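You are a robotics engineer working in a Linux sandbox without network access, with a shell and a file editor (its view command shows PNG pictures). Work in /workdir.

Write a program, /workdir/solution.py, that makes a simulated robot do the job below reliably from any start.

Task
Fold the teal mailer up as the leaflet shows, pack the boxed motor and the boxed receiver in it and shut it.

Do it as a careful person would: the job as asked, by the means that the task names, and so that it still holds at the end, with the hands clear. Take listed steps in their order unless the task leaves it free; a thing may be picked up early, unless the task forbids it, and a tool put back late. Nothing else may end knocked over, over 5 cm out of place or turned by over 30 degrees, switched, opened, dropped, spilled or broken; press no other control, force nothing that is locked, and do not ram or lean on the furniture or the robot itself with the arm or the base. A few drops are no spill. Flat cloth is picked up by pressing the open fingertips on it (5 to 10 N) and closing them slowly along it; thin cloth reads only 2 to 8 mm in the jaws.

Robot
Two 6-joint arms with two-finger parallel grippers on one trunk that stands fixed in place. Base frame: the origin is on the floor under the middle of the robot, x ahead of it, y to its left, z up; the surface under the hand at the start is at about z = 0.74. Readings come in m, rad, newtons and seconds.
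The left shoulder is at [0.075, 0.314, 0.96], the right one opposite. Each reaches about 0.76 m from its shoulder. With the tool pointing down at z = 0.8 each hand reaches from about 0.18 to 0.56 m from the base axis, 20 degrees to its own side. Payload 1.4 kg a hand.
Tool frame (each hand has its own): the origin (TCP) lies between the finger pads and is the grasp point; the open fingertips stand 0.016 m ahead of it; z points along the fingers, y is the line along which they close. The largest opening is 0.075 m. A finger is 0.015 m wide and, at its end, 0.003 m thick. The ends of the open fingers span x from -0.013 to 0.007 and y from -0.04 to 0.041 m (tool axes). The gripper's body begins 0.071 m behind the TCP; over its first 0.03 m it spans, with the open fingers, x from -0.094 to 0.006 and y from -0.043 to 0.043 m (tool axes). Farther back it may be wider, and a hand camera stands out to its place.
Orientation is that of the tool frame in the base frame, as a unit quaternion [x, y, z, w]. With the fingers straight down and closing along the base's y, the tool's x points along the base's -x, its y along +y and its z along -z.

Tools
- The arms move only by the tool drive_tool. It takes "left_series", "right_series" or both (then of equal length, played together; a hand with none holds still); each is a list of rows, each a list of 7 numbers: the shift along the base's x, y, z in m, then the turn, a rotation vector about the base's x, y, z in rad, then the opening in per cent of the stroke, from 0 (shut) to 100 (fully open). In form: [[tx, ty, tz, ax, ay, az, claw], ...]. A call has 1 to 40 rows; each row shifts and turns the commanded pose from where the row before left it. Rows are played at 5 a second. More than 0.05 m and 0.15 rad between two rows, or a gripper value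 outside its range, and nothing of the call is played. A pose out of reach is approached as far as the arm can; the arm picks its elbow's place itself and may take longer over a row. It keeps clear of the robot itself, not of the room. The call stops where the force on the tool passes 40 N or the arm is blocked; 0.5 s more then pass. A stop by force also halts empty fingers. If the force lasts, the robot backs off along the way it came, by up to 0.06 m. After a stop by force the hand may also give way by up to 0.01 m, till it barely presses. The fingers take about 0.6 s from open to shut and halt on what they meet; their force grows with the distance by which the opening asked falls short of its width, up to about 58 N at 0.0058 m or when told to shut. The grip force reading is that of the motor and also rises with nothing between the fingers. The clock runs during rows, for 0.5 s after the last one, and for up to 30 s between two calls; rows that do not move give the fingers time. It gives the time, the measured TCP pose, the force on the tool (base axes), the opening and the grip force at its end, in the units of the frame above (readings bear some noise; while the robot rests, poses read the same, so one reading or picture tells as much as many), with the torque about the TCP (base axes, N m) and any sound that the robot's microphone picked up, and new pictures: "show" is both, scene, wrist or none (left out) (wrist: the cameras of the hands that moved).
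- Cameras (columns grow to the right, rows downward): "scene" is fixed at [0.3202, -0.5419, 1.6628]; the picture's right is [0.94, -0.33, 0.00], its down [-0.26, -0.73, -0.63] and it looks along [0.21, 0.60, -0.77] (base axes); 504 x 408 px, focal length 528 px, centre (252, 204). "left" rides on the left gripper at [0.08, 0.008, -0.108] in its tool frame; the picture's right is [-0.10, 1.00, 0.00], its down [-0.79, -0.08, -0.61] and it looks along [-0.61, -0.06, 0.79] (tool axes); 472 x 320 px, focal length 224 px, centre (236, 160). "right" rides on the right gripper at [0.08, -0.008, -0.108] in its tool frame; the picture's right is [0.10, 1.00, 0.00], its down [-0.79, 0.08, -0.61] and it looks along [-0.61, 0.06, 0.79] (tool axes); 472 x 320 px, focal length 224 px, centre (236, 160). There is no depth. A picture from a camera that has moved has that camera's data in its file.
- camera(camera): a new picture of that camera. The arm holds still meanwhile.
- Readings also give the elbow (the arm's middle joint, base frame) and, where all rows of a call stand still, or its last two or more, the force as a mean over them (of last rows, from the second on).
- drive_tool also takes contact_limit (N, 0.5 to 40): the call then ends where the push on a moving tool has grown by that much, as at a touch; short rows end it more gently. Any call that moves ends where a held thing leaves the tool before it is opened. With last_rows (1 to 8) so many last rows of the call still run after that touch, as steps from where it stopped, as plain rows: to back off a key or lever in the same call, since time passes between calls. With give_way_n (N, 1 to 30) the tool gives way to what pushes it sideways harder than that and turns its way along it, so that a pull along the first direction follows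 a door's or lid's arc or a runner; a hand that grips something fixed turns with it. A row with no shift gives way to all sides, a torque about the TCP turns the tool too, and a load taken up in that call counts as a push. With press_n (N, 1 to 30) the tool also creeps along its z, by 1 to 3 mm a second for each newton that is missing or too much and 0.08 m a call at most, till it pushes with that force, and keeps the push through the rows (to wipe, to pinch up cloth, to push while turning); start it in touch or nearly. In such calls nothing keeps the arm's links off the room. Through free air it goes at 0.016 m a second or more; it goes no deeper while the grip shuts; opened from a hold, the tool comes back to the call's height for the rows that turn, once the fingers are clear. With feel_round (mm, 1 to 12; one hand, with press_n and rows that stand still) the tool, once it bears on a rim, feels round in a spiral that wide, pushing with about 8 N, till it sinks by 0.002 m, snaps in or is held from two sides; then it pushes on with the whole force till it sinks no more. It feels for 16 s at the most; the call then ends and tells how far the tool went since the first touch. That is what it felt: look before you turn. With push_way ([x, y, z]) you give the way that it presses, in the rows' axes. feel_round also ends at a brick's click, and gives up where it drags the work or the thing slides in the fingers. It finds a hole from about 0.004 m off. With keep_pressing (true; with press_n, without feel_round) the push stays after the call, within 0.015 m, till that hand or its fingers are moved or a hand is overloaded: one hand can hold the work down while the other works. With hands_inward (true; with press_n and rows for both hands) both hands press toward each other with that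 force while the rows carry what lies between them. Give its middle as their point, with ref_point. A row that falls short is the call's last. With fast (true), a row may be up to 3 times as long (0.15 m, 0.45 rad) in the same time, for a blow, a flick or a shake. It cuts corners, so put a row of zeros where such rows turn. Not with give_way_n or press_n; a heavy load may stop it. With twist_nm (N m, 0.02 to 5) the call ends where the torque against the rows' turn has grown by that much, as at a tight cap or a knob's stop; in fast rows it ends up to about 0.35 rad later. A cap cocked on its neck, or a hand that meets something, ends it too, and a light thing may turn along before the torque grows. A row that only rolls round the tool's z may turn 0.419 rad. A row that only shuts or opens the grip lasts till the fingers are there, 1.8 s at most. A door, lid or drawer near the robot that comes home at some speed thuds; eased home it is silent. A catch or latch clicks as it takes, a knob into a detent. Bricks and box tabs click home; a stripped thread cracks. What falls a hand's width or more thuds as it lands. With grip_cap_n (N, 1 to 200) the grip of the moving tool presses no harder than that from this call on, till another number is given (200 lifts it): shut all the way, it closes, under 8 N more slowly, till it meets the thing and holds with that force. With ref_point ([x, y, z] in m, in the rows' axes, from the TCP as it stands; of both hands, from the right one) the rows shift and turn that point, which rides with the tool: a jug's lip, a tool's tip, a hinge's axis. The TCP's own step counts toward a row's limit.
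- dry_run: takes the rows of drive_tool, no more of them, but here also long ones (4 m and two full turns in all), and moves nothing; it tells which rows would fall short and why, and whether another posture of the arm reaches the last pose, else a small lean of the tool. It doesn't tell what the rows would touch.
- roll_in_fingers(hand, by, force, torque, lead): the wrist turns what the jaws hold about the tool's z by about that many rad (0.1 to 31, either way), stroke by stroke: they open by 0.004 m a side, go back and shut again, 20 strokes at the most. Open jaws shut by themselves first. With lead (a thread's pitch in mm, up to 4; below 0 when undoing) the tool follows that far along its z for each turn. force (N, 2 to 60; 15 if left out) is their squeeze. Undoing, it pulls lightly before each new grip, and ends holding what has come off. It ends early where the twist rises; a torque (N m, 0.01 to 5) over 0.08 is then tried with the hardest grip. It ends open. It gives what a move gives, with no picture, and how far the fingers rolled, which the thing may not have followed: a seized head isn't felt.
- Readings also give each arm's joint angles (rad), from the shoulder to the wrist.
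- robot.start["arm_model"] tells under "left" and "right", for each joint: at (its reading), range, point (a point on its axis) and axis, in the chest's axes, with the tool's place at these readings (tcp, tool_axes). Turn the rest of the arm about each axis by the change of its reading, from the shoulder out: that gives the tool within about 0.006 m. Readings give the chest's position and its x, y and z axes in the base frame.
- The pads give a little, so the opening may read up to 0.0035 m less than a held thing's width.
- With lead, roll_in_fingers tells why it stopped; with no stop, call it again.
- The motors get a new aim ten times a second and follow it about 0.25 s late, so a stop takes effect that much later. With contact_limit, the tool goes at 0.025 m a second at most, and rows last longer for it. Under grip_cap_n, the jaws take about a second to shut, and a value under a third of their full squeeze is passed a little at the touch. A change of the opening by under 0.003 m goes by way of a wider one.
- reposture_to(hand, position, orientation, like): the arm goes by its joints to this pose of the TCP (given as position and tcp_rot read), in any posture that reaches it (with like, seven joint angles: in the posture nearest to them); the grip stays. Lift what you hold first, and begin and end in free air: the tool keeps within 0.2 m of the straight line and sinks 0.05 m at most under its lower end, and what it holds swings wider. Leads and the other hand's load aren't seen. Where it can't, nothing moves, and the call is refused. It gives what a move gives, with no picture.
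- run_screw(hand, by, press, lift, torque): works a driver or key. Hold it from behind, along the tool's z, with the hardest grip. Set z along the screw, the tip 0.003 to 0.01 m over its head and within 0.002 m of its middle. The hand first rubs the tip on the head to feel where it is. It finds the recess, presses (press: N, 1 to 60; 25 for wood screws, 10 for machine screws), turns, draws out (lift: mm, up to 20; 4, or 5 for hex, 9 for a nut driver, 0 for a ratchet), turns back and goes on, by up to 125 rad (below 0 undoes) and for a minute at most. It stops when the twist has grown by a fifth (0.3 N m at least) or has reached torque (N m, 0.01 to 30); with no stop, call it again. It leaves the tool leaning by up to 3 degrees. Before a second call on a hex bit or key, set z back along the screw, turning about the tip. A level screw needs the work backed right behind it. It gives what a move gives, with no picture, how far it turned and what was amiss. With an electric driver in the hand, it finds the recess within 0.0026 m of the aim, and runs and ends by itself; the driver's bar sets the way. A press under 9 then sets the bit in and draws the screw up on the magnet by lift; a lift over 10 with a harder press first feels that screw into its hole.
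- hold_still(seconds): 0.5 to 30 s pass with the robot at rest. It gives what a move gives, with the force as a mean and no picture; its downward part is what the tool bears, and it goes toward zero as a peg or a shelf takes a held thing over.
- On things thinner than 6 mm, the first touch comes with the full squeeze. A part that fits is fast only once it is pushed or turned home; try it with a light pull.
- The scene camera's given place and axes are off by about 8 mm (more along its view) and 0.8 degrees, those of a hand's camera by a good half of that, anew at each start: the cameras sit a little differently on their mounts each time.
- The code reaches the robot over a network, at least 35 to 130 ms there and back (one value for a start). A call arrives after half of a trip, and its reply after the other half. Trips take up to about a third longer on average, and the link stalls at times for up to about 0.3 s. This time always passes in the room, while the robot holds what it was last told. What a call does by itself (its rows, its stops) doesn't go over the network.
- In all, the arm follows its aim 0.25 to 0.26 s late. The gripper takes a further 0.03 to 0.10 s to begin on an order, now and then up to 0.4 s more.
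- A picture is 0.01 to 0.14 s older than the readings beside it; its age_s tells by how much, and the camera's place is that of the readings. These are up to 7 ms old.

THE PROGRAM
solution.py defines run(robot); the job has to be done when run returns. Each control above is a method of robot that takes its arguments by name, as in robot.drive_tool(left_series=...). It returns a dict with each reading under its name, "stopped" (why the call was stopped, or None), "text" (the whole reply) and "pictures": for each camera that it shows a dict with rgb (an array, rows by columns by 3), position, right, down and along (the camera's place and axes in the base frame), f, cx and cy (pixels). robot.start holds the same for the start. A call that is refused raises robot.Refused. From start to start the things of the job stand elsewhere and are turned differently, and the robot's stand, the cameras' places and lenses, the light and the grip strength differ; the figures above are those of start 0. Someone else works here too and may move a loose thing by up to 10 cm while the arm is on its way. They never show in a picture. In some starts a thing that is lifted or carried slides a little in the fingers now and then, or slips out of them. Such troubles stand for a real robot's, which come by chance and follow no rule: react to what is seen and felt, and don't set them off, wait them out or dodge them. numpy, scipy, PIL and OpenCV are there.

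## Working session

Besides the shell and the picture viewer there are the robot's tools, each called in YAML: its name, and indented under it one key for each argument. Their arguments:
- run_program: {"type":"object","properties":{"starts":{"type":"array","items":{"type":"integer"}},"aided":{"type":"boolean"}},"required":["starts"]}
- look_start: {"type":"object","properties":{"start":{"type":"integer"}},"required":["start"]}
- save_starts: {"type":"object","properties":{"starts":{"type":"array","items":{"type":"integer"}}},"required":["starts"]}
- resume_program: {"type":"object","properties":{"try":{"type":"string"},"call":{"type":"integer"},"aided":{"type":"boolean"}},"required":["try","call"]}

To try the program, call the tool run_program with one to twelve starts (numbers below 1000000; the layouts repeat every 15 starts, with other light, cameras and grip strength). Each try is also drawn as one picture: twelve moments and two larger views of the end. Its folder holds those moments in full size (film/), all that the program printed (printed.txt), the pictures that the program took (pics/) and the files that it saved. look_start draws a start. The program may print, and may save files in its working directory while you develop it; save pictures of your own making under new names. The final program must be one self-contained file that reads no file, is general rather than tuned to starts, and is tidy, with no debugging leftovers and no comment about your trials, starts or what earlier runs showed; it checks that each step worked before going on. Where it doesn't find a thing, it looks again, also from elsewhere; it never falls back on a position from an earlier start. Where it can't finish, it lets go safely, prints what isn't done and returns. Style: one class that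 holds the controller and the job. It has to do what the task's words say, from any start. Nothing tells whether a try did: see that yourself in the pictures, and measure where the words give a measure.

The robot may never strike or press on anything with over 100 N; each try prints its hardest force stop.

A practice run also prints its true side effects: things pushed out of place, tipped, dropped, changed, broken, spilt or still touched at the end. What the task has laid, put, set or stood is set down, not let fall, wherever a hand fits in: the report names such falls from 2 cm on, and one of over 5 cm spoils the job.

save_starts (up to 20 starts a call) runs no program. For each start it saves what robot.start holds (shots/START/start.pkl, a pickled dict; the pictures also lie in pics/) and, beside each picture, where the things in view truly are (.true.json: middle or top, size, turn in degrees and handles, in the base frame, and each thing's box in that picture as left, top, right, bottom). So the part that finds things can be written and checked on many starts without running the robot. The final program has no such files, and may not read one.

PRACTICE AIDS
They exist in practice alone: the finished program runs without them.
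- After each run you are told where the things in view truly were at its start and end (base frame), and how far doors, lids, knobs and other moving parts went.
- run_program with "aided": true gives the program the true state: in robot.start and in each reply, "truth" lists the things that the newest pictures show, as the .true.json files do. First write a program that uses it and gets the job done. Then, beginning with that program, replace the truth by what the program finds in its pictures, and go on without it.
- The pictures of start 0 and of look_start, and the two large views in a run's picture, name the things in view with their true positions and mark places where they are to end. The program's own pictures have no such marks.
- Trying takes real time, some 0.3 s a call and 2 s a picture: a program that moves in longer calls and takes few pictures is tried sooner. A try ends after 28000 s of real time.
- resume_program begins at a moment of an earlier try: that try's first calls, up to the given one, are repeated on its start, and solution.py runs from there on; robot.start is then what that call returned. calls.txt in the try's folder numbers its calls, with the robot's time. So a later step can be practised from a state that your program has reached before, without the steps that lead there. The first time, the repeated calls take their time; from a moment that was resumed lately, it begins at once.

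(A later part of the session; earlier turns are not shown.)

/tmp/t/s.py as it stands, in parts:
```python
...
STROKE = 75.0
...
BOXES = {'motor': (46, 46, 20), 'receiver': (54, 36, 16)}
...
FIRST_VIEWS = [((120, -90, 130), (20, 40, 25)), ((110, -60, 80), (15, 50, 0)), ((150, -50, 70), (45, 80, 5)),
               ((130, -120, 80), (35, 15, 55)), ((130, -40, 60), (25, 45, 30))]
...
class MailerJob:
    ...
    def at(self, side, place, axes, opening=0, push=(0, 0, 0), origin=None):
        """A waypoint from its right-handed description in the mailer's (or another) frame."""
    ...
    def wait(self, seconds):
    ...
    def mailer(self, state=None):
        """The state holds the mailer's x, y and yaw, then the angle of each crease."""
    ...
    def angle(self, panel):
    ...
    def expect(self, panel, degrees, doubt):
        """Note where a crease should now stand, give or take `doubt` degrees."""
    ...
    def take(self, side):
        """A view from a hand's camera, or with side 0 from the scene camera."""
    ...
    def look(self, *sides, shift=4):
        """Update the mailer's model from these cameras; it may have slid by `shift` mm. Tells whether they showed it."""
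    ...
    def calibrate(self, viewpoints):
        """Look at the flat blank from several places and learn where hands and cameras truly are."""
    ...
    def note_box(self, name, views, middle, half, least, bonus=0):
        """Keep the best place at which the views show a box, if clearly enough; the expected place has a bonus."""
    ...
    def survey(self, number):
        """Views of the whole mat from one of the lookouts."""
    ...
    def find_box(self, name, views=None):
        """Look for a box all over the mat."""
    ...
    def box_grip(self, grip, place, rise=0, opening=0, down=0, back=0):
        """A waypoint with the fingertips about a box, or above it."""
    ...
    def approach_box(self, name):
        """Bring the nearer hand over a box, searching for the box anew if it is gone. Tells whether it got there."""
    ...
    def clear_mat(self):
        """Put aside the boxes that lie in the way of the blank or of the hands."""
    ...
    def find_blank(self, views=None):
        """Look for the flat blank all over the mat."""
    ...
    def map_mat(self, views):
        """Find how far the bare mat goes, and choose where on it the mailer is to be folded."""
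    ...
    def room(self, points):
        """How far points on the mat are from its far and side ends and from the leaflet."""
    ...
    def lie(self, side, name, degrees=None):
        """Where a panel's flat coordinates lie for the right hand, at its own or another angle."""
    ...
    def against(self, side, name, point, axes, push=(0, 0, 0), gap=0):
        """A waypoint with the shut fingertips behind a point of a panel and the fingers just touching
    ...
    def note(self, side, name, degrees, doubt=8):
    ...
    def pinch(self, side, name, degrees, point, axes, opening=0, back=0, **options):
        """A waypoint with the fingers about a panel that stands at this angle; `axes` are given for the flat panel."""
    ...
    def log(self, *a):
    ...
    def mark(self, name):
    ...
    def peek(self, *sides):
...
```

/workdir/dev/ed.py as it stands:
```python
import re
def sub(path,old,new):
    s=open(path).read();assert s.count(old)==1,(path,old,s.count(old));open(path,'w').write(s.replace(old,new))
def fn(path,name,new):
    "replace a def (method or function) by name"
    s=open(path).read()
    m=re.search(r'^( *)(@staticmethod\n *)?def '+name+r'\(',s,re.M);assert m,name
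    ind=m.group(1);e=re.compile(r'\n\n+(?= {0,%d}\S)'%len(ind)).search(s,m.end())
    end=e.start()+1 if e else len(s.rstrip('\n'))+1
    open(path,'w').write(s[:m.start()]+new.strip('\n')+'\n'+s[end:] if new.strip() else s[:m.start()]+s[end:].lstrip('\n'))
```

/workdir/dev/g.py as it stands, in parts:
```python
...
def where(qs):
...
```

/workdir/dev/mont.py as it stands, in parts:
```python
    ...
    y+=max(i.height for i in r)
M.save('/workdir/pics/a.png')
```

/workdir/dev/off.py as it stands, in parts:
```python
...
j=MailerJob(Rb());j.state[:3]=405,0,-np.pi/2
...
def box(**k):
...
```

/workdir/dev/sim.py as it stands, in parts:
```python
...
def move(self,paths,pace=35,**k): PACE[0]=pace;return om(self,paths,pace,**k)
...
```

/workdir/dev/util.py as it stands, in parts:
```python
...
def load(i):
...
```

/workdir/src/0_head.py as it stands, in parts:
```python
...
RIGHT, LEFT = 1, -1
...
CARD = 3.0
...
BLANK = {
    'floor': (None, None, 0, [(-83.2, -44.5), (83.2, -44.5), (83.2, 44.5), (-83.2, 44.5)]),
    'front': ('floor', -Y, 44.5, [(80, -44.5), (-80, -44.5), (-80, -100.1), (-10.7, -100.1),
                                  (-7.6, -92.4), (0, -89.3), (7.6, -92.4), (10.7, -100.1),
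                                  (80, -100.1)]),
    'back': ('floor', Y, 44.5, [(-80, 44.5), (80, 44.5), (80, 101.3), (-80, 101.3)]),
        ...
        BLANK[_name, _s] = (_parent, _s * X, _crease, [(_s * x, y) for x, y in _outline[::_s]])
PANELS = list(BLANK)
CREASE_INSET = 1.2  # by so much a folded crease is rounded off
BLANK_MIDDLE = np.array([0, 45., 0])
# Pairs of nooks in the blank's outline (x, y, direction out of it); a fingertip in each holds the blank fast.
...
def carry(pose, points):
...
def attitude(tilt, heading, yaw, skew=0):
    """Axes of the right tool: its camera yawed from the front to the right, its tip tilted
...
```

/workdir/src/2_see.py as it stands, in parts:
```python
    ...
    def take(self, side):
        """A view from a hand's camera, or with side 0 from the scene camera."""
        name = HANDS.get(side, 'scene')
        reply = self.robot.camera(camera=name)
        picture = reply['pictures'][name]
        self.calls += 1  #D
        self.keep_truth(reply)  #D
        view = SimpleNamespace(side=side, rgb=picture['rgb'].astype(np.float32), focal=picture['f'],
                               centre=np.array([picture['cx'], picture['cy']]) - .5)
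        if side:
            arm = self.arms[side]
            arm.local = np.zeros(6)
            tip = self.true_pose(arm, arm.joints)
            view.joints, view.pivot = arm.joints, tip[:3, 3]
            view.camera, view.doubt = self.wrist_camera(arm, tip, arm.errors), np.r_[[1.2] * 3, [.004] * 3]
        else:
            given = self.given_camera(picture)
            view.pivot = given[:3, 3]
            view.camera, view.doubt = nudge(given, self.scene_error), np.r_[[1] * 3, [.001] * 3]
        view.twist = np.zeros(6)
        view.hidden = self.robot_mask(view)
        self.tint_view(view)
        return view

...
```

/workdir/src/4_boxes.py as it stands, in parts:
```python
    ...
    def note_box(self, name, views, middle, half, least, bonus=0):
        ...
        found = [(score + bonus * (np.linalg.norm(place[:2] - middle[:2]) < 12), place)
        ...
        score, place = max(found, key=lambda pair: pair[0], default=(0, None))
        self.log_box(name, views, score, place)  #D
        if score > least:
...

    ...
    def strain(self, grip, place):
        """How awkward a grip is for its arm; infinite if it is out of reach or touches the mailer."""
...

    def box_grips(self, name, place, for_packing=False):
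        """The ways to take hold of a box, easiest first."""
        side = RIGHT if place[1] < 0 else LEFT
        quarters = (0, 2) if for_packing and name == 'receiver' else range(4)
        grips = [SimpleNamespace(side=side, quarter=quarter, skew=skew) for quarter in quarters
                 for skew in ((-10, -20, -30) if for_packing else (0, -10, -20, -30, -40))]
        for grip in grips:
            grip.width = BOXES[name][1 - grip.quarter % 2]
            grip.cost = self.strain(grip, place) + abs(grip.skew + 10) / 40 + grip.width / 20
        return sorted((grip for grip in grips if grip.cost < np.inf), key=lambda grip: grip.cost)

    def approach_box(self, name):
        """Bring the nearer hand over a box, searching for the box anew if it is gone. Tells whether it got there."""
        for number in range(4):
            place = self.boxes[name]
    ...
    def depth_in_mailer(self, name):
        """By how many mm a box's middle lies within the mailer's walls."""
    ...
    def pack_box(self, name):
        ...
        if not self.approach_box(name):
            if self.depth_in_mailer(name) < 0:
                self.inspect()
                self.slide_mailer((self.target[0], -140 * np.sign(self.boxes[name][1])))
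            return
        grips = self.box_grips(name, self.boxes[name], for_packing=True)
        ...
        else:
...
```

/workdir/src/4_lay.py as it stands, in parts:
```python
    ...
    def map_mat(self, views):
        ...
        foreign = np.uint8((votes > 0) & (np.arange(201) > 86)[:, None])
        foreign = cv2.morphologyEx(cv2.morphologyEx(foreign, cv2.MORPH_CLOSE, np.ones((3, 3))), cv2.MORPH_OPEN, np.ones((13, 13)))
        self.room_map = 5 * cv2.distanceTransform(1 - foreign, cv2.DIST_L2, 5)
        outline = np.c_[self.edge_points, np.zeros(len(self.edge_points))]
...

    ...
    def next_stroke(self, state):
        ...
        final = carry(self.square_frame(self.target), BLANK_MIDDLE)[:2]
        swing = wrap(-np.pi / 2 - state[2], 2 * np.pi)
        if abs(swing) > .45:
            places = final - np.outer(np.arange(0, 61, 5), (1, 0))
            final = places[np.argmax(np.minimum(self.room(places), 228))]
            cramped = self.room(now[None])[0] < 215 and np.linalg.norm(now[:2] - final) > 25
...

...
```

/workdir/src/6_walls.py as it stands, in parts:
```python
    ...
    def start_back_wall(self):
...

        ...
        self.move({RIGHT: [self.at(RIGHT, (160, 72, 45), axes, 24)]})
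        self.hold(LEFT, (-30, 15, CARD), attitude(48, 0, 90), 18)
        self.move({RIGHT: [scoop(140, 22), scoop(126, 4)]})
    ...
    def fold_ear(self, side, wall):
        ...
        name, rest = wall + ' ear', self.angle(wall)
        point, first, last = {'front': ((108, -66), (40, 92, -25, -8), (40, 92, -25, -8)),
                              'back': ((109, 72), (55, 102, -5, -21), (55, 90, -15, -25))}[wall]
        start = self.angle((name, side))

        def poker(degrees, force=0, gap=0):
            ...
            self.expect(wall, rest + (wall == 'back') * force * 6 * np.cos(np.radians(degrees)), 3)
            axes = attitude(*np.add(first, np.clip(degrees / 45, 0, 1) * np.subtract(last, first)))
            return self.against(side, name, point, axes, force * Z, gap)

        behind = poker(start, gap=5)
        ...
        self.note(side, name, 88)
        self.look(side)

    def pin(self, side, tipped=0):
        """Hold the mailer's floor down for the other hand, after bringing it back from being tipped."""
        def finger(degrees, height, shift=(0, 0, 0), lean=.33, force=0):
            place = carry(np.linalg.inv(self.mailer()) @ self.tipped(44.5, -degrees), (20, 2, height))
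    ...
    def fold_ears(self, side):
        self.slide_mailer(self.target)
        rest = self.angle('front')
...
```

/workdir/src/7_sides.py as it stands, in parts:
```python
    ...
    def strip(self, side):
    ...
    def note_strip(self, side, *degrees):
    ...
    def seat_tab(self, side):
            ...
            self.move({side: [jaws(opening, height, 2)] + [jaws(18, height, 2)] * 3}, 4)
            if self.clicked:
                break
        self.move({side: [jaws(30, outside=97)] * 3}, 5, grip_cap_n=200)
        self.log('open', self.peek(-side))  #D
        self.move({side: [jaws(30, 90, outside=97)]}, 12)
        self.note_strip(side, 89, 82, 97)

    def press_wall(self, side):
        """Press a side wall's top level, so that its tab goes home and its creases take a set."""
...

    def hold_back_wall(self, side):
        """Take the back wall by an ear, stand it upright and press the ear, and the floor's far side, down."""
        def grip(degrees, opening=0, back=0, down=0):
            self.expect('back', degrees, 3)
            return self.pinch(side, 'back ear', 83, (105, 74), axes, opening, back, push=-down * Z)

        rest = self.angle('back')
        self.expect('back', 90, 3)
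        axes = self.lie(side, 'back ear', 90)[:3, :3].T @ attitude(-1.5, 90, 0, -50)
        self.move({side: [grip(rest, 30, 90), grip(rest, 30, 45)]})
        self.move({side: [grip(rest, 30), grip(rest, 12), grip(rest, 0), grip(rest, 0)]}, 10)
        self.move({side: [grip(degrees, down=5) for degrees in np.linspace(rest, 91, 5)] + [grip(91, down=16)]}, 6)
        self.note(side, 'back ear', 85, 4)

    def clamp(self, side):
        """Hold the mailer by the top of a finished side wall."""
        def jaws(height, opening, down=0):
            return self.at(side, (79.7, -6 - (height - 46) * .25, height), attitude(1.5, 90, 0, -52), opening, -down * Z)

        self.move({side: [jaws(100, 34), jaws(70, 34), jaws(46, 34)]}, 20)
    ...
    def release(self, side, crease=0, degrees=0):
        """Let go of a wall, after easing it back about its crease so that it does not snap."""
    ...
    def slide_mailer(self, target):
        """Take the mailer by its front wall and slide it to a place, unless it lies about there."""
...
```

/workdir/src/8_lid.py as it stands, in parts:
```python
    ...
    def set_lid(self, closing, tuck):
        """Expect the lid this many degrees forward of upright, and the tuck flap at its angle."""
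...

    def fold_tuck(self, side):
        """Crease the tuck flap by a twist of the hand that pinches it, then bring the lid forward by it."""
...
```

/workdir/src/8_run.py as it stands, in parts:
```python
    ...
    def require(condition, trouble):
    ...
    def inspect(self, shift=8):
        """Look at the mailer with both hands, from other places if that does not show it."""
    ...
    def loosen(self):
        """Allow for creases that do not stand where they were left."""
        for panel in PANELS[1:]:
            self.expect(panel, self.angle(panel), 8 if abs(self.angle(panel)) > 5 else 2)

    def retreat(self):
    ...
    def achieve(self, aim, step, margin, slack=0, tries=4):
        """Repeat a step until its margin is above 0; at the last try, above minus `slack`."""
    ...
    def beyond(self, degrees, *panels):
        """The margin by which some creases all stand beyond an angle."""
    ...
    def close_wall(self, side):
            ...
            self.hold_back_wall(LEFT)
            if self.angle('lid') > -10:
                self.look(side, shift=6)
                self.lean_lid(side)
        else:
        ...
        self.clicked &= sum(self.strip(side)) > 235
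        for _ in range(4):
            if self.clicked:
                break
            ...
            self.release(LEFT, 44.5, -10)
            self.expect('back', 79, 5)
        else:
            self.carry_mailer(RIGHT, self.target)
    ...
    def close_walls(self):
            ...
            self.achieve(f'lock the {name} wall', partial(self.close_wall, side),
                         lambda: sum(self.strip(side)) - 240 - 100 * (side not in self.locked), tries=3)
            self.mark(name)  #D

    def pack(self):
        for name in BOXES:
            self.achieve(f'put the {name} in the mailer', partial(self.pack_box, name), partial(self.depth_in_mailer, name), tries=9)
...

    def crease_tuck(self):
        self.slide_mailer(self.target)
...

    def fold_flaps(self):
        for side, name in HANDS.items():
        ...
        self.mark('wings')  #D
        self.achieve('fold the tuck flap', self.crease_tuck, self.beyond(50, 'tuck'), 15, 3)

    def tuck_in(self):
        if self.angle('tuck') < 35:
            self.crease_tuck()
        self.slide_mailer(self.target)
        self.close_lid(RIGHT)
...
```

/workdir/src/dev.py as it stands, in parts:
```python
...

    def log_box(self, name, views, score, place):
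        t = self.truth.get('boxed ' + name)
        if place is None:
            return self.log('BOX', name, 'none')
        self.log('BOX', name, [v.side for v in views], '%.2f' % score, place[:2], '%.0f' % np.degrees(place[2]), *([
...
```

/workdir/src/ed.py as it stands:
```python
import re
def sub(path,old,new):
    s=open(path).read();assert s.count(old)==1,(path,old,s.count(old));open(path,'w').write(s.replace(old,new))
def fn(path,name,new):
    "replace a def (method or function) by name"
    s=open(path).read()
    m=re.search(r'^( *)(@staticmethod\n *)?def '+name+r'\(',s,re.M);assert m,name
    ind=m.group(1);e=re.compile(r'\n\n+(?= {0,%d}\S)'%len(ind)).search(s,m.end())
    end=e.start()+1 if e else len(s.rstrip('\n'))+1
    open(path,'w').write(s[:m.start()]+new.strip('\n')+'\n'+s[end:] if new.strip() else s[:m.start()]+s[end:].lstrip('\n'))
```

```bash
cd /workdir; python3 - <<E
import cv2,numpy as np,glob
ims=[]
for n in range(15):
    f=glob.glob(f'shots/{n}/pics/*scene.png')
    if f: im=cv2.imread(f[0])
    else:
        import pickle;im=pickle.load(open(f'shots/{n}/start.pkl','rb'))['pictures']['scene']['rgb'][...,::-1].copy()
    im=cv2.resize(im,None,fx=.75,fy=.75);cv2.putText(im,str(n),(5,20),0,.7,(255,0,255),2);ims.append(im)
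ims.append(cv2.resize(cv2.imread('runs/108_start47/room.png'),ims[0].shape[1::-1]))
cv2.imwrite('pics/a.png',np.vstack([np.hstack(ims[i:i+4]) for i in range(0,16,4)]))
E
ls shots/2/pics; dev/L 108 47 0 200 200 | grep -v "^.. *[rl] " | head -40
```

```text
000_left.json
000_left.png
000_left.true.json
000_right.json
000_right.png
000_right.true.json
000_scene.json
000_scene.png
000_scene.true.json
4 found [464.4 51.8] 308.74 0.99 665.00 [0.474, 0.051, 0.741] -51.0
7 solved 0.13 0.23 [478.9 49.6] 308.21
10 solved 0.46 0.27 [482.5 48.9] 308.30
19 tips 1 [300.2 134.2 173.2 124.] [[-5.4 0.4]]
19 tips -1 [299.7 130.5 172.3 141.8] [[-6.5 1.2]]
19 solved 1.63 0.41 [483.5 46.7] 308.62
24 found [481.9 48.] 308.80 0.97 464.00 [0.474, 0.051, 0.741] -51.0
28 target (405, 0) room [290. 305. 60.]
28 BOX motor [0, 1, -1] 0.65 [405.3 310.5] 156 err [10.3 -0.5] -3 z [0.74, 0.76] 
32 BOX motor [0, 1, -1] 0.57 [408.6 309.4] 66 err [13.6 -1.6] -3 z [0.74, 0.76] 
36 BOX motor [0, 1, -1] 1.00 [408.1 306.6] 69 err [13.1 -4.4] 0 z [0.74, 0.76] 
36 BOX receiver [0, 1, -1] 0.89 [539.8 -210.1] 101 err [3.8 0.9] 4 z [0.74, 0.756] 
38 BOX motor [-1] 1.25 [406.7 308.6] 69 err [11.7 -2.4] 0 z [0.74, 0.76] 
38 park motor {'side': -1, 'quarter': 3, 'skew': -10, 'width': 46, 'cost': np.float64(2.7568482222537503)} [406.7 308.6 1.2] [500. 290. 2.9]
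40 BOX motor [-1] 1.30 [407. 306.7] 68 err [12. -4.3] -1 z [0.74, 0.76] 
51 BOX motor [-1] 1.15 [498.4 289.4] 76 err [12.4 -6.6] -0 z [0.74, 0.76] 
53 BOX receiver [1] 1.05 [543.8 -216.1] 96 err [7.8 -5.1] -1 z [0.74, 0.756] 
53 park receiver {'side': 1, 'quarter': 1, 'skew': -20, 'width': 54, 'cost': np.float64(3.2188344316666613)} [543.8 -216.1 1.7] [490. -390. 0.3]
55 BOX receiver [1] 1.07 [543.6 -216.4] 97 err [7.6 -5.4] 0 z [0.74, 0.756] 
66 BOX receiver [1] 0.99 [497.1 -388.1] 16 err [15.1 -2.1] 1 z [0.754, 0.773] 
66 MARK cleared t=102
70 found [481.4 47.1] 308.58 0.99 682.00 [0.474, 0.051, 0.741] -51.0
70 stroke [516.5 75.2 5.4] [450. 0. 4.7] [(122, -52, -45), (-122, 52, 135)] [8.9 5.]
95 found [406.8 -2.5] 270.53 0.99 480.00 [0.398, 0.003, 0.742] -89.0
95 STROKE ERR [1.8 -2.1 0.5] of [-66.5 -75.2 -38.6]
95 TRY lay the blank square 0 margin 7.2
98 solved 1.79 0.44 [406.9 -1.] 270.75
101 solved 1.94 0.46 [406.3 -1.1] 270.66
113 solved 3.84 0.55 [404.8 -0.7] 270.63
114 MARK s1 t=158
118 LOOK [1] 0.98/128 [404.4 -0.5] -89.1 d [-0.4 0.1] 
122 [0.398, 0.003, 0.741] -89.0 Rbe=32.2
125 LOOK [1] 0.98/146 [405.3 -0.4] -89.3 d [0.9 0.2] Rbe=12(12)
126 TRY lift the back wall 0 margin -9.2
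135 LOOK [1] 0.97/157 [406.4 -0.5] -89.4 d [1.2 -0.2] back=15(15) Rbe=22(21)
136 TRY lift the back wall 1 margin 6.3
143 poked [0.398, 0.003, 0.741] -89.0 back=98.8 lid=28.3 tuck=1.1 Rbe=20.4
149 LOOK [1, -1] 0.93/409 [405.9 -0.6] -89.2 d [-0.6 -0.1] back=50(51) lid=13(12) Rbe=22
149 TRY raise the back wall 0 margin 6.4
149 MARK back t=242
```

View /workdir/pics/a.png

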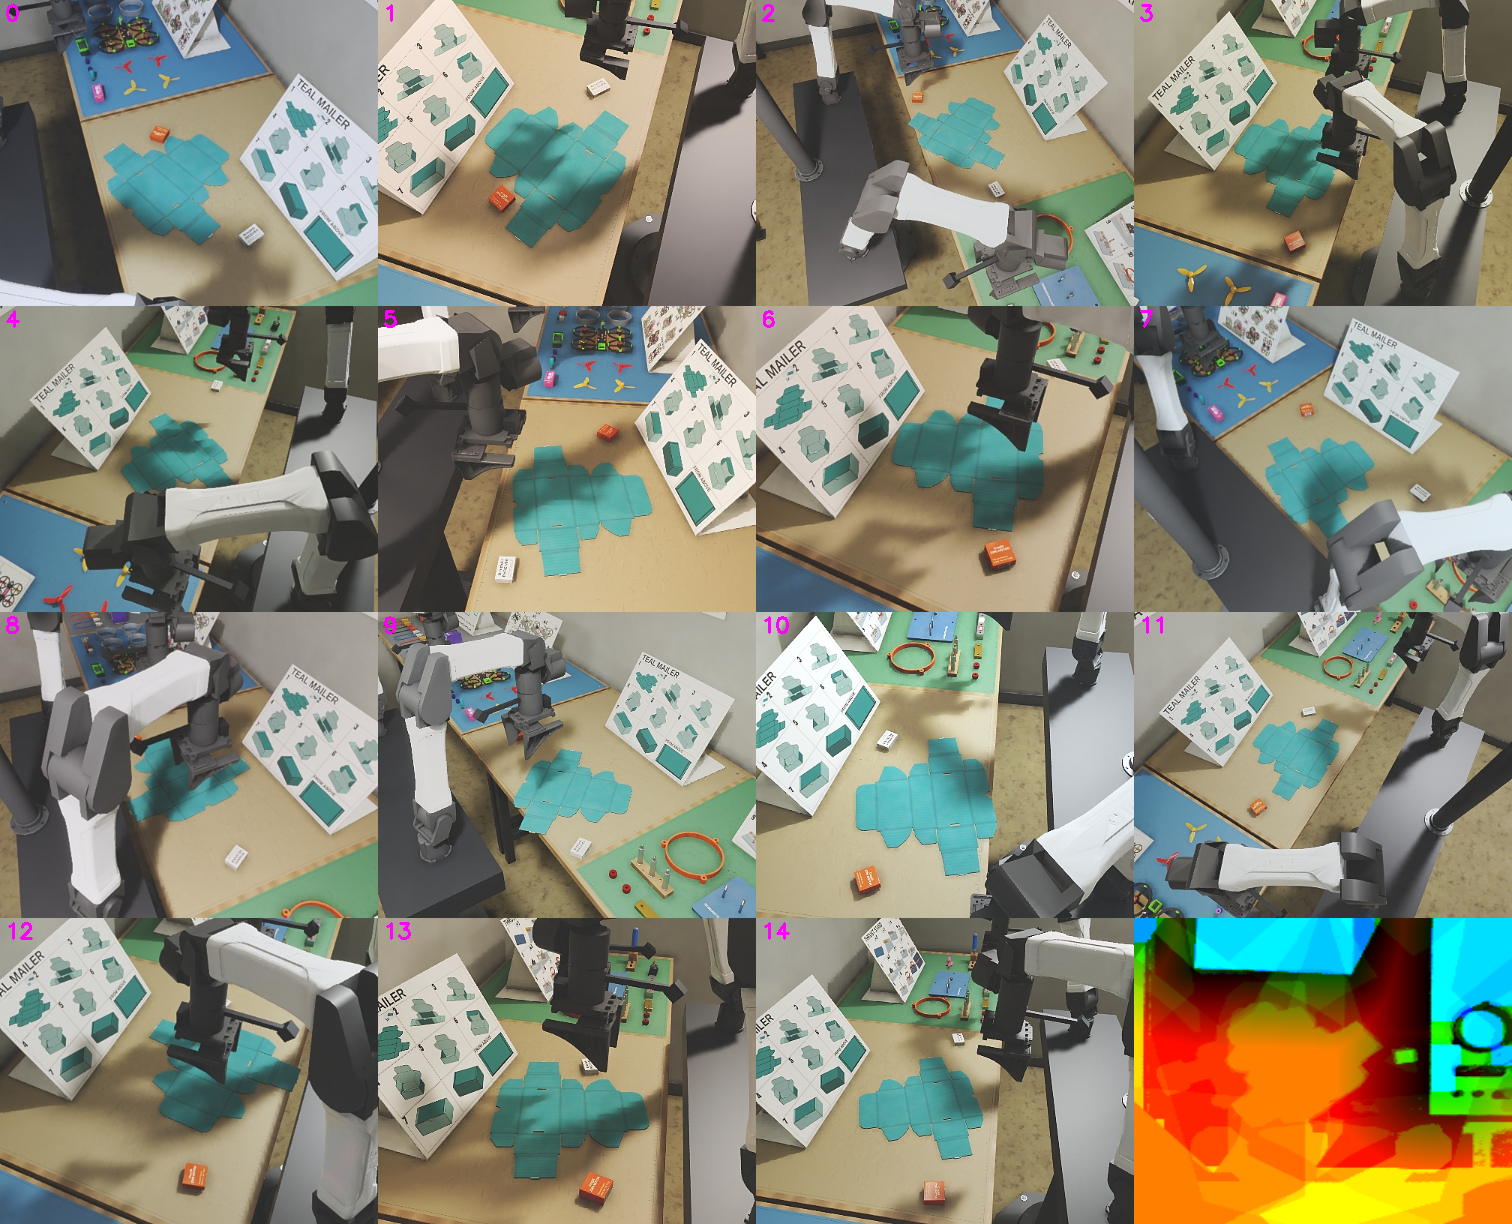

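```bash
cd /workdir/src
python3 - <<'E'
from ed import *
fn('7_sides.py','hold_back_wall','''    def hold_back_wall(self, side):
        """Take the back wall by an ear and press it down, just short of upright, where it clears the side strip."""
        def grip(degrees, opening=0, back=0, down=0):
            self.expect('back', degrees, 3)
            return self.pinch(side, 'back ear', 83, (105, 74), axes, opening, back, push=-down * Z, origin=origin)

        rest, origin, aim = self.angle('back'), self.mailer(), 88
        self.expect('back', 90, 3)
        axes = self.lie(side, 'back ear', 90)[:3, :3].T @ attitude(-1.5, 90, 0, -50)
        self.move({side: [grip(rest, 30, 90), grip(rest, 30, 45)]})
        self.move({side: [grip(rest, 30), grip(rest, 12), grip(rest, 0), grip(rest, 0)]}, 10)
        self.move({side: [grip(degrees, down=5) for degrees in np.linspace(rest, aim, 5)]}, 6)
        self.note(side, 'back ear', 85, 4)
        for _ in range(3):
            self.move({side: [grip(aim, down=9), grip(aim, down=14)]}, 6)
            if not self.look(-side, shift=6) or 85.5 < self.angle('back') < 89.3:
                break
            aim += np.clip(87.5 - self.angle('back'), -4, 4)
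''')
fn('7_sides.py','clamp','''    def clamp(self, side, y=-6):
        """Hold the mailer by the top of a finished side wall."""
        def jaws(height, opening, down=0):
            return self.at(side, (79.7, y - (height - 46) * .25, height), attitude(1.5, 90, 0, -52), opening, -down * Z)

        self.move({side: [jaws(100, 34), jaws(70, 34), jaws(46, 34)]}, 20)
        self.move({side: [jaws(46, 16), jaws(46, 4), jaws(46, 4), jaws(46, 4, 8)]})
''')
sub('7_sides.py','''            if self.clicked:
                break
''','''            if self.clicked or height > 42:
                break
''')
sub('7_sides.py','''        self.note_strip(side, 89, 82, 97)
''','''        self.note_strip(side, *(89, 82, 97) if self.clicked else (54, 48, 64))
''')
sub('7_sides.py','''-np.pi / 2


    def''','''-np.pi / 2

    def''')
sub('8_run.py','''            if self.angle('lid') > -10:
                self.look(side, shift=6)
''','''            if self.angle('lid') > -10:
''')
sub('8_run.py','''        for _ in range(4):
            if self.clicked:''','''        for _ in range(2):
            if self.clicked:''')
sub('8_run.py','''        self.look(side)
        self.press_wall(side)
        if self.clicked:
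            self.locked.add(side)
''','''        if self.clicked:
            self.look(side)
            self.press_wall(side)
            self.locked.add(side)
''')
sub('8_run.py','''            self.expect('back', 79, 5)
''','''            self.expect('back', 79 if self.clicked else 48, 5)
''')
sub('8_run.py','''tries=3)
            self.mark(name)  #D
''','''tries=3)
            for panel in WALL_PANELS:
                self.note(side, panel, 90, 1)
            self.mark(name)  #D
''')
sub('8_run.py','''        for panel in PANELS[1:]:
            self.expect(panel, self.angle(panel), 8 if abs(self.angle(panel)) > 5 else 2)
''','''        fast = [(name, side) for name in WALL_PANELS for side in self.locked]
        for panel in PANELS[1:]:
            self.expect(panel, self.angle(panel), 8 if abs(self.angle(panel)) > 5 and panel not in fast else 2)
''')
sub('0_head.py','''PANELS = list(BLANK)
''','''PANELS = list(BLANK)
WALL_PANELS = ('outer', 'top', 'inner', 'front ear', 'back ear')
''')
s=open('6_walls.py').read().replace('attitude(48, 0, 90), 18)','attitude(48, 0, 90), 17)');open('6_walls.py','w').write(s)
sub('6_walls.py','''        point, first, last = {'front': ((108, -66), (40, 92, -25, -8), (40, 92, -25, -8)),
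                              'back': ((109, 72), (55, 102, -5, -21), (55, 90, -15, -25))}[wall]
''','''        first, last = {'front': [(108, -66, 40, 92, -25, -8)] * 2,
                       'back': [(109, 78, 55, 102, -5, -21), (109, 72, 55, 90, -15, -25)]}[wall]
''')
sub('6_walls.py','''            axes = attitude(*np.add(first, np.clip(degrees / 45, 0, 1) * np.subtract(last, first)))
            return self.against(side, name, point, axes, force * Z, gap)
''','''            x, y, *angles = np.add(first, np.clip(degrees / 45, 0, 1) * np.subtract(last, first))
            return self.against(side, name, (x, y), attitude(*angles), force * Z, gap)
''')
fn('8_lid.py','fold_tuck','''    def tuck_grip(self, closing, tuck, down=0, opening=0, back=0):
        """A waypoint with the left hand's fingers about the tuck flap."""
        self.set_lid(closing, tuck)
        return self.pinch(LEFT, 'tuck', tuck, (48, 214), attitude(-90, 0, 90, -34), opening, back, push=-down * Z)

    def take_tuck(self):
        """Pinch the tuck flap from the left. Gives how far forward of upright it then stands."""
        def about(opening, x=48, y=214):
            return self.at(LEFT, carry(self.lie(LEFT, 'tuck'), (x, y, CARD / 2)), attitude(slope, 0, 90, -34), opening)

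        slope = np.clip(self.closing() + self.angle('tuck'), 4, 60)
        self.move({LEFT: [about(50, 150, 220), about(50, 95, 225)]})
        self.move({LEFT: [about(opening) for opening in (50, 25, 25, 14, 14, 0, 0, 0)]}, 8)
        self.log('tuck pinched', self.arms[LEFT].width, self.peek(RIGHT, 0))  #D
        self.require(self.arms[LEFT].width > 1.2, 'the fingers missed the tuck flap')
        return slope

    def leave_tuck(self, closing, tuck):
        self.move({LEFT: [self.tuck_grip(closing, tuck, 0, opening) for opening in (0, 12, 30)]}, 6)
        self.move({LEFT: [self.tuck_grip(closing, tuck, 0, 30, 50)]}, 15)

    def crease_tuck(self):
        """Crease the tuck flap by a twist of the hand that pinches it, with the lid leaning back."""
        self.slide_mailer(self.target)
        self.clamp(RIGHT, -19)
        self.look(LEFT)
        closing = self.closing()
        slope, lean = self.take_tuck(), 34 + 6 * self.tries
        self.move({LEFT: [self.tuck_grip(*step) for step in np.linspace((closing, slope - closing, 2), (-lean, lean + 68, 5), 7)]}, 6)
        self.log('tuck most', self.peek(RIGHT, 0))  #D
        self.wait(9)
        self.leave_tuck(-26, 61)
        self.release(RIGHT)
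        self.inspect()

    def tilt_lid(self):
        """Bring the lid forward by its tuck flap and hold it there, so that it springs back to upright."""
        self.take_tuck()
        self.move({LEFT: [self.tuck_grip(*step) for step in [(-15, 64, 6), (3, 62, 7), (20, 48, 5)]]}, 6)
        self.log('lid most', self.peek(RIGHT, 0))  #D
        self.wait(8)
        self.move({LEFT: [self.tuck_grip(10, 53, 2)]}, 6)
        self.leave_tuck(3, 56)
        self.inspect(14)
''')
s=open('8_run.py').read();a=s.index('    def crease_tuck');b=s.index('    def fold_flaps');open('8_run.py','w').write(s[:a]+s[b:])
sub('8_run.py','''self.beyond(50, 'tuck'), 15, 3)
''','''self.beyond(55, 'tuck'), 15, 3)
        self.achieve('stand the lid upright', self.tilt_lid, lambda: self.closing() + 17, 8, 2)
''')
sub('8_run.py','''        if self.angle('tuck') < 35:
            self.crease_tuck()
        self.slide_mailer''','''        self.slide_mailer''')
sub('4_lay.py','''cv2.MORPH_CLOSE, np.ones((3, 3))), cv2.MORPH_OPEN, np.ones((13, 13)))
''','''cv2.MORPH_CLOSE, np.ones((7, 7))), cv2.MORPH_OPEN, np.ones((15, 15)))
        for flank in (foreign[87:, 45::-1], foreign[87:, 155:]):
            flank |= np.maximum.accumulate(flank[:33].mean(0) > .4)
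''')
E
grep -n "def sub" -A12 ed.py; cat ../dev/sim.py | head -60; ls x; python3 -c "
import pickle;print(pickle.load(open('/workdir/shots/3/start.pkl','rb'))['arm_model']['left']['range'])"
```

```text
2:def sub(path,old,new):
3-    s=open(path).read();assert s.count(old)==1,(path,old,s.count(old));open(path,'w').write(s.replace(old,new))
4-def fn(path,name,new):
5-    "replace a def (method or function) by name"
6-    s=open(path).read()
7-    m=re.search(r'^( *)(@staticmethod\n *)?def '+name+r'\(',s,re.M);assert m,name
8-    ind=m.group(1);e=re.compile(r'\n\n+(?= {0,%d}\S)'%len(ind)).search(s,m.end())
9-    end=e.start()+1 if e else len(s.rstrip('\n'))+1
10-    open(path,'w').write(s[:m.start()]+new.strip('\n')+'\n'+s[end:] if new.strip() else s[:m.start()]+s[end:].lstrip('\n'))
#!/usr/bin/env python3
"""dry-run solution.py offline on a fake robot that goes where it is told (finds unreachable poses and crashes)"""
import sys,os,pickle,glob,numpy as np,runpy,traceback
from scipy.spatial.transform import Rotation
os.makedirs('/tmp/sim',exist_ok=True);os.chdir('/tmp/sim')
G=runpy.run_path('/workdir/solution.py');MJ=G['MailerJob']
st=pickle.load(open('/workdir/shots/3/start.pkl','rb'))
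class Rb:
    start=st;t=0;Refused=KeyError
    def reposture_to(s,**k): return dict(st,stopped=None,text='',time_s=s.t)
    def drive_tool(s,**k):
        s.t+=.2*max(len(v) for n,v in k.items() if n.endswith('series'))+.7
        return dict(st,stopped=None,text='',time_s=s.t)
    def hold_still(s,**k): return dict(st,stopped=None,text='',time_s=s.t)
def read_arm(self,arm):
    if not hasattr(arm,'wanted'): return old(self,arm)
    arm.joints=arm.wanted;arm.read=self.chain(arm,arm.joints)[0];arm.width=max(arm.opening,2.5)
old=MJ.read_arm;MJ.read_arm=read_arm
MJ.true_angles=lambda s,k:{p:s.angle(p) for p in G['PANELS'][1:]}
MJ.peek=lambda s,*a:'';MJ.look=lambda s,*a,**k:True;MJ.mark=lambda s,n:None
def trace(self,paths):
    for a in self.arms.values():
        if not hasattr(a,'rows'): a.rows=[(a.wanted,self.solve(a,a.aim,a.wanted)[0],a.opening)]
    rows=[a.rows if a.side in paths else a.rows[-1:] for a in self.arms.values()]
    n=max(map(len,rows));g=[];m=[]
    for i in sorted({*range(0,n,2),n-1}):
        r=[x[min(i,len(x)-1)] for x in rows]
        for a,x in zip(self.arms.values(),r): a.width=x[2]
        g.append([self.gap([x[k] for x in r]) for k in (0,1)]+[i])
    g=np.array(g);w=[]
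    for a,rr in zip(self.arms.values(),rows):
        if a.side in paths:
            q=np.array([x[k] for x in rr for k in (0,1)]);mg=np.minimum(q-a.limits[:,0],np.minimum(a.limits[:,1],[9,9,2.75,9,9,9])-q).min(0)
            if mg.min()<.12: w.append(f'{a.name[0]}J{mg.argmin()+1} {mg.min():.2f}')
    for k,nm in enumerate(('GAP','AIMGAP')):
        if g[:,k].min()<(12,22)[k]: w.append(f'{nm} {g[:,k].min():.0f}@{g[g[:,k].argmin(),2]:.0f}/{n}')
    if PACE[0]>=12 or os.environ.get('C'):
        import cv2
        if not DT: DT.extend(cv2.distanceTransform(np.uint8(self.panel_map!=i+1),cv2.DIST_L2,5)/2 for i in range(len(G['PANELS'])))
        F=np.linalg.inv(self.panel_frames(self.state)[0])
        for a,rr in zip(self.arms.values(),rows):
            if a.side not in paths: continue
            best={}
            for i,x in enumerate(rr):
                c=self.cloud(x[2]);c=c[c[:,2]<-10];P=G['carry'](self.true_pose(a,x[0]),c)
                v=P[:,2].min()-740
                if v<best.get('table',(3,))[0]: best['table']=(v,i,0)
                for k,f in enumerate(F):
                    L=G['carry'](f,P);cell=np.clip((L[:,:2]+(210,110))*2,0,(839,719));ex=np.linalg.norm(cell/2-(210,110)-L[:,:2],axis=1);cell=cell.astype(int)
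                    d=np.hypot(DT[k][cell[:,1],cell[:,0]]+ex,L[:,2]-1.5)-1.5;need=np.minimum(-c[:,2]*.12,10);j=(d-need).argmin();nm=self.short(G['PANELS'][k])
                    if d[j]-need[j]<0 and d[j]<best.get(nm,(99,))[0]: best[nm]=(d[j],i,-c[j,2])
            w+=[f'{a.name[0]}:{k}{v[0]:.0f}@{v[1]}/{len(rr)}s{v[2]:.0f}' for k,v in best.items()]
    for a,rr in zip(self.arms.values(),rows):
        if a.side in paths:
            B=[self.body(a,x[k]) for x in rr[::2]+rr[-1:] for k in (0,1)]
            r=min(min(np.hypot(*b[0][:,:2].T).min(),np.hypot(*b[1][:,:2].T).min()-36) for b in B)
            if r<float(os.environ.get('R',192)): w.append(f'{a.name[0]}BODY {r:.0f} J3 {max(x[1][2] for x in rr):.2f}')
    for a in self.arms.values(): a.width=max(a.opening,2.5)
    if getattr(self,'leaned',0)>.01: w.append('LEAN %.0f'%np.degrees(self.leaned))
    self.leaned=0
a.py
b.py
dragsim.py
dry.py
lib.py
restsim.py
[[-2.58309, 3.01942], [-1.53589, 2.05949], [0.0, 0.0], [0.03491, 3.05433], [-1.53589, 1.53589], [0.03491, 3.10669], [-2.05949, 2.05949]]
```

```bash
cd /workdir; python3 - <<E
import cv2,numpy as np,glob
ims=[]
for f in sorted(glob.glob('runs/108_*/room.png')+glob.glob('runs/106_*/room.png')):
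    im=cv2.imread(f)[::-1,::-1].copy();votes=im[...,1].astype(int)-128
    foreign=np.uint8((votes>0)&(np.arange(201)>86)[:,None])
    foreign = cv2.morphologyEx(cv2.morphologyEx(foreign, cv2.MORPH_CLOSE, np.ones((7, 7))), cv2.MORPH_OPEN, np.ones((15, 15)))
    for flank in (foreign[87:, 45::-1], foreign[87:, 155:]):
        flank |= np.maximum.accumulate(flank[:33].mean(0) > .4)
    o=np.dstack([foreign*255,np.where(votes>0,200,np.where(votes==0,80,0)),0*foreign]).astype(np.uint8)[::-1,::-1].copy()
    cv2.putText(o,f[14:16],(5,190),0,.6,(255,255,255),1);o[:,-1]=255;ims.append(o)
cv2.imwrite('pics/a.png',np.vstack([np.hstack(ims[i:i+6]) for i in range(0,24,6)]))
E
```

```text
(no output)
```

View /workdir/pics/a.png

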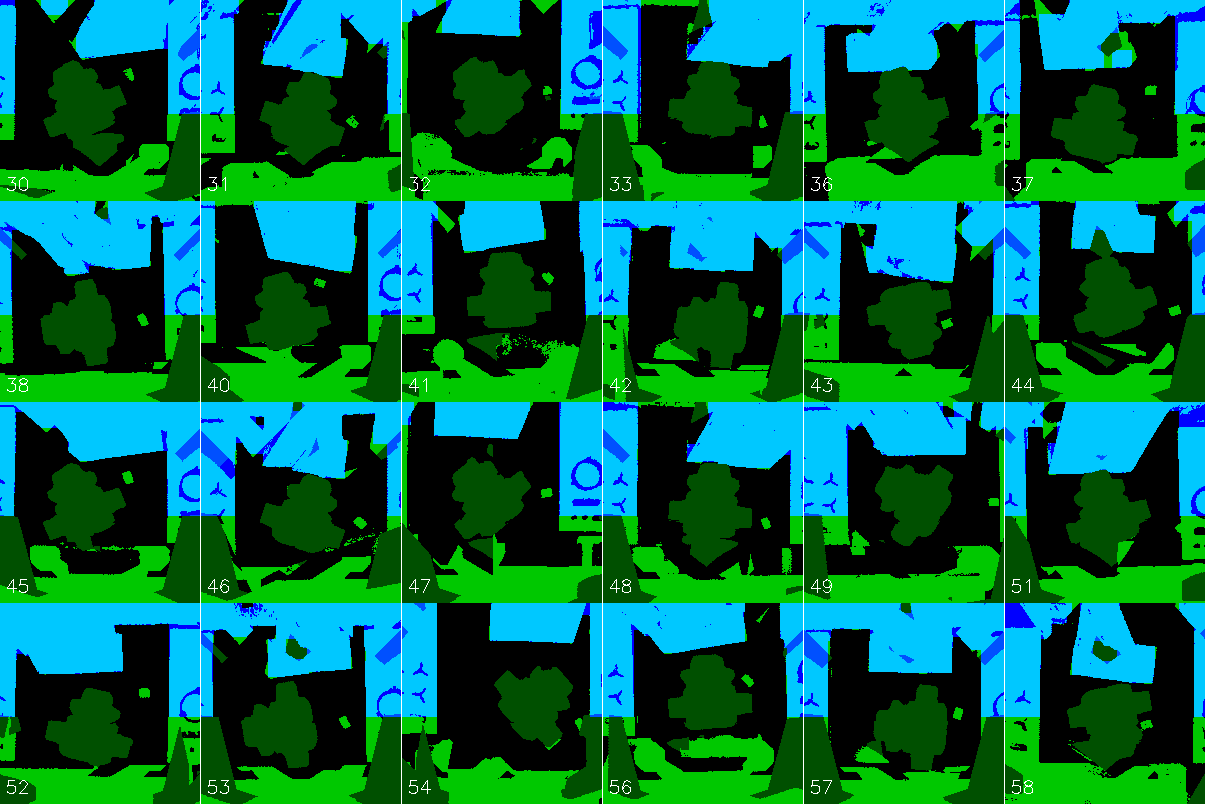

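```bash
cd /workdir/src; python3 - <<'E'
from ed import *
fn('4_boxes.py','box_grips','''    def box_grips(self, name, place, for_packing=False):
        """The ways to take hold of a box, easiest first; far away also askew, so that the jaws turn the box."""
        side = RIGHT if place[1] < 0 else LEFT
        choices = [(range(4), (0, -10, -20, -30, -40)), (np.add.outer(range(4), (-.22, 0, .22)).flat, (-38, -46))]
        for quarters, skews in [((0, 2) if name == 'receiver' else range(4), (-10, -20, -30))] if for_packing else choices:
            grips = [SimpleNamespace(side=side, quarter=quarter, skew=skew) for quarter in quarters for skew in skews]
            for grip in grips:
                grip.width = BOXES[name][1 - round(grip.quarter) % 2]
                grip.cost = self.strain(grip, place) + abs(grip.skew + 10) / 40 + grip.width / 20 + (grip.quarter % 1 > 0)
            grips = sorted((grip for grip in grips if grip.cost < np.inf), key=lambda grip: grip.cost)
            if grips:
                break
        return grips
''')
sub('4_boxes.py','''            if self.depth_in_mailer(name) < 0:
                self.inspect()
''','''            if self.depth_in_mailer(name) < 0:
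                self.require(abs(self.boxes[name][1]) < 220, f'the {name} is out of reach')
                self.inspect()
''')
sub('dev.py','''        if place is None:
''','''        if score < 1.0 and t:
            import pickle
            pickle.dump(([dict(vars(v), rgb=np.uint8(v.rgb), teal=None, tint=None, evidence=None) for v in views], name, middle, half, t, score), open(f'box_{self.calls:03d}_{name}.pkl', 'wb'))
        if place is None:
''')
sub('dev.py','def log_box(self, name, views, score, place):','def log_box(self, name, views, score, place, middle, half):')
sub('4_boxes.py','self.log_box(name, views, score, place)','self.log_box(name, views, score, place, middle, half)')
E
cat x/restsim.py; ./mk.py restsim.py 108_start45 s2; python3 ../dev/sim.py 2>&1 | cut -c1-170 | tail -70
cat > /tmp/t/reach.py <<'E'
import sys;sys.path.insert(0,'/workdir/dev')
from off import *
for y in (-120,-200,-281,-380):
    print(y,[(x,sum(bool(j.box_grips('receiver',np.array([x,y,a]))) for a in np.radians(range(0,90,15)))) for x in (630,650,670,690,710,730)])
E
python3 /tmp/t/reach.py
```

```text
def exp(job):
    import os
    job.state[:3]=float(os.environ.get('X0',405)),0,-np.pi/2
    for a in job.arms.values(): a.limits[2]=ELBOW_RANGE
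    job.pack=lambda:None;job.target=(job.state[0],0);job.state[1]=float(os.environ.get('Y0',0));job.state[2]+=np.radians(float(os.environ.get('A0',0)));job.squareness=lambda:0
    ow=MailerJob.seat_tab
    def w(s,side): ow(s,side);s.clicked=True
    MailerJob.seat_tab=w
    job.run(1)
resume runs/108_start45 152
170 ['achieve:1923', 'fold_ears:1554', 'release:1700'] l:front-0@1/6s21
190 ['achieve:1923', 'fold_ears:1554', 'release:1700'] r:front-0@1/6s21
198 ['lift_strips:1971', 'achieve:1923', 'lift_strip:1590'] l:back-1@1/16s16 l:lid-1@0/16s76 l:tuck0@0/16s76
199 ['achieve:1923', 'lift_strip:1591', 'pin:1539'] l:lid-1@12/13s76 l:tuck-1@12/13s102 l:Lw-1@10/13s76
202 ['lift_strips:1971', 'achieve:1923', 'lift_strip:1594'] r:Ri-1@7/11s13
204 ['achieve:1923', 'lift_strip:1598', 'let_go:1353'] l:lid5@1/18s63 l:Lw9@2/18s76
211 ['lift_strips:1971', 'achieve:1923', 'lift_strip:1590'] r:back-1@1/16s16 r:lid-1@0/16s76 r:tuck4@0/16s84
212 ['achieve:1923', 'lift_strip:1591', 'pin:1539'] r:lid-1@11/13s76 r:tuck-1@10/13s93 r:Rw-1@11/13s84
215 ['lift_strips:1971', 'achieve:1923', 'lift_strip:1594'] l:Li-1@7/11s13
217 ['achieve:1923', 'lift_strip:1598', 'let_go:1353'] r:lid5@5/18s63
224 ['achieve:1923', 'close_wall:1980', 'lean_lid:1662'] r:tuck1@8/9s16
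227 ['achieve:1923', 'close_wall:1980', 'lean_lid:1665'] r:tuck-1@1/10s38
234 ['close_wall:1990', 'w:2271', 'seat_tab:1628'] GAP 7@4/10
257 ['close_wall:1990', 'w:2271', 'seat_tab:1639'] r:Ri0@0/8s14
264 ['achieve:1923', 'close_wall:1997', 'release:1700'] l:Lbe2@2/6s14
269 ['achieve:1923', 'close_wall:1982', 'clamp:1693'] r:Rt2@1/6s33 r:Ri-0@2/6s21 r:Rfe2@3/6s21 r:Ro1@2/6s14
299 ['close_wall:1990', 'w:2271', 'seat_tab:1639'] l:Li0@0/8s14
307 ['achieve:1923', 'close_wall:2001', 'release:1700'] r:Ro0@0/6s21 r:Rt2@0/6s33 r:Ri-0@2/6s21
321 ['achieve:1923', 'crease_wing:2024', 'release:1700'] l:front4@0/6s33
335 ['achieve:1923', 'crease_wing:2024', 'release:1700'] r:front4@0/6s33
339 ['achieve:1923', 'crease_tuck:1779', 'clamp:1693'] r:Ri-0@2/6s21 r:Rfe1@5/6s21 r:Ro1@2/6s14 r:Rt-1@2/6s10
347 ['achieve:1923', 'crease_tuck:1787', 'release:1700'] r:Ro0@2/6s21 r:Rt1@0/6s21 r:Ri-0@3/6s21
352 ['fold_flaps:2032', 'achieve:1923', 'tilt_lid:1793'] lJ3 0.09
380 ['achieve:1923', 'square_up:1856', 'go:1851'] lJ4 0.10 rBODY 170 J3 2.54
381 ['achieve:1923', 'square_up:1857', 'go:1851'] rBODY 172 J3 2.45
383 ['achieve:1923', 'square_up:1860', 'go:1851'] rBODY 171 J3 2.47
384 ['achieve:1923', 'square_up:1861', 'go:1851'] rBODY 179 J3 2.54
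385 ['square_up:1863', 'inspect:1875', 'travel:369'] lJ4 0.10
ok t=550
-120 [(630, 6), (650, 6), (670, 6), (690, 6), (710, 5), (730, 0)]
-200 [(630, 6), (650, 6), (670, 6), (690, 6), (710, 6), (730, 2)]
-281 [(630, 6), (650, 6), (670, 6), (690, 6), (710, 6), (730, 5)]
-380 [(630, 6), (650, 6), (670, 6), (690, 6), (710, 6), (730, 4)]
```

```bash
cd /workdir/src; cat > x/a.py <<'E'
def exp(j):
    j.find_blank()
    j.calibrate(FIRST_VIEWS)
    views = j.survey(1)
    j.find_blank(views)
    j.map_mat(views + j.survey(2))
    for name in BOXES:
        j.find_box(name, views)
    try:
        j.clear_mat()
    except Failed as e:
        j.log('FAIL', e)
    for name in BOXES:
        try:
            j.approach_box(name)
            for grip in j.box_grips(name, j.boxes[name], True)[:1]:
                j.move({grip.side: [j.box_grip(grip, j.boxes[name], rise, STROKE) for rise in (90, 50)]})
                j.note_box(name, [j.take(grip.side)], j.boxes[name], 40, .6, .3)
        except Failed as e:
            j.log('FAIL', e)
E
./mk.py a.py
```

```text
(no output)
```

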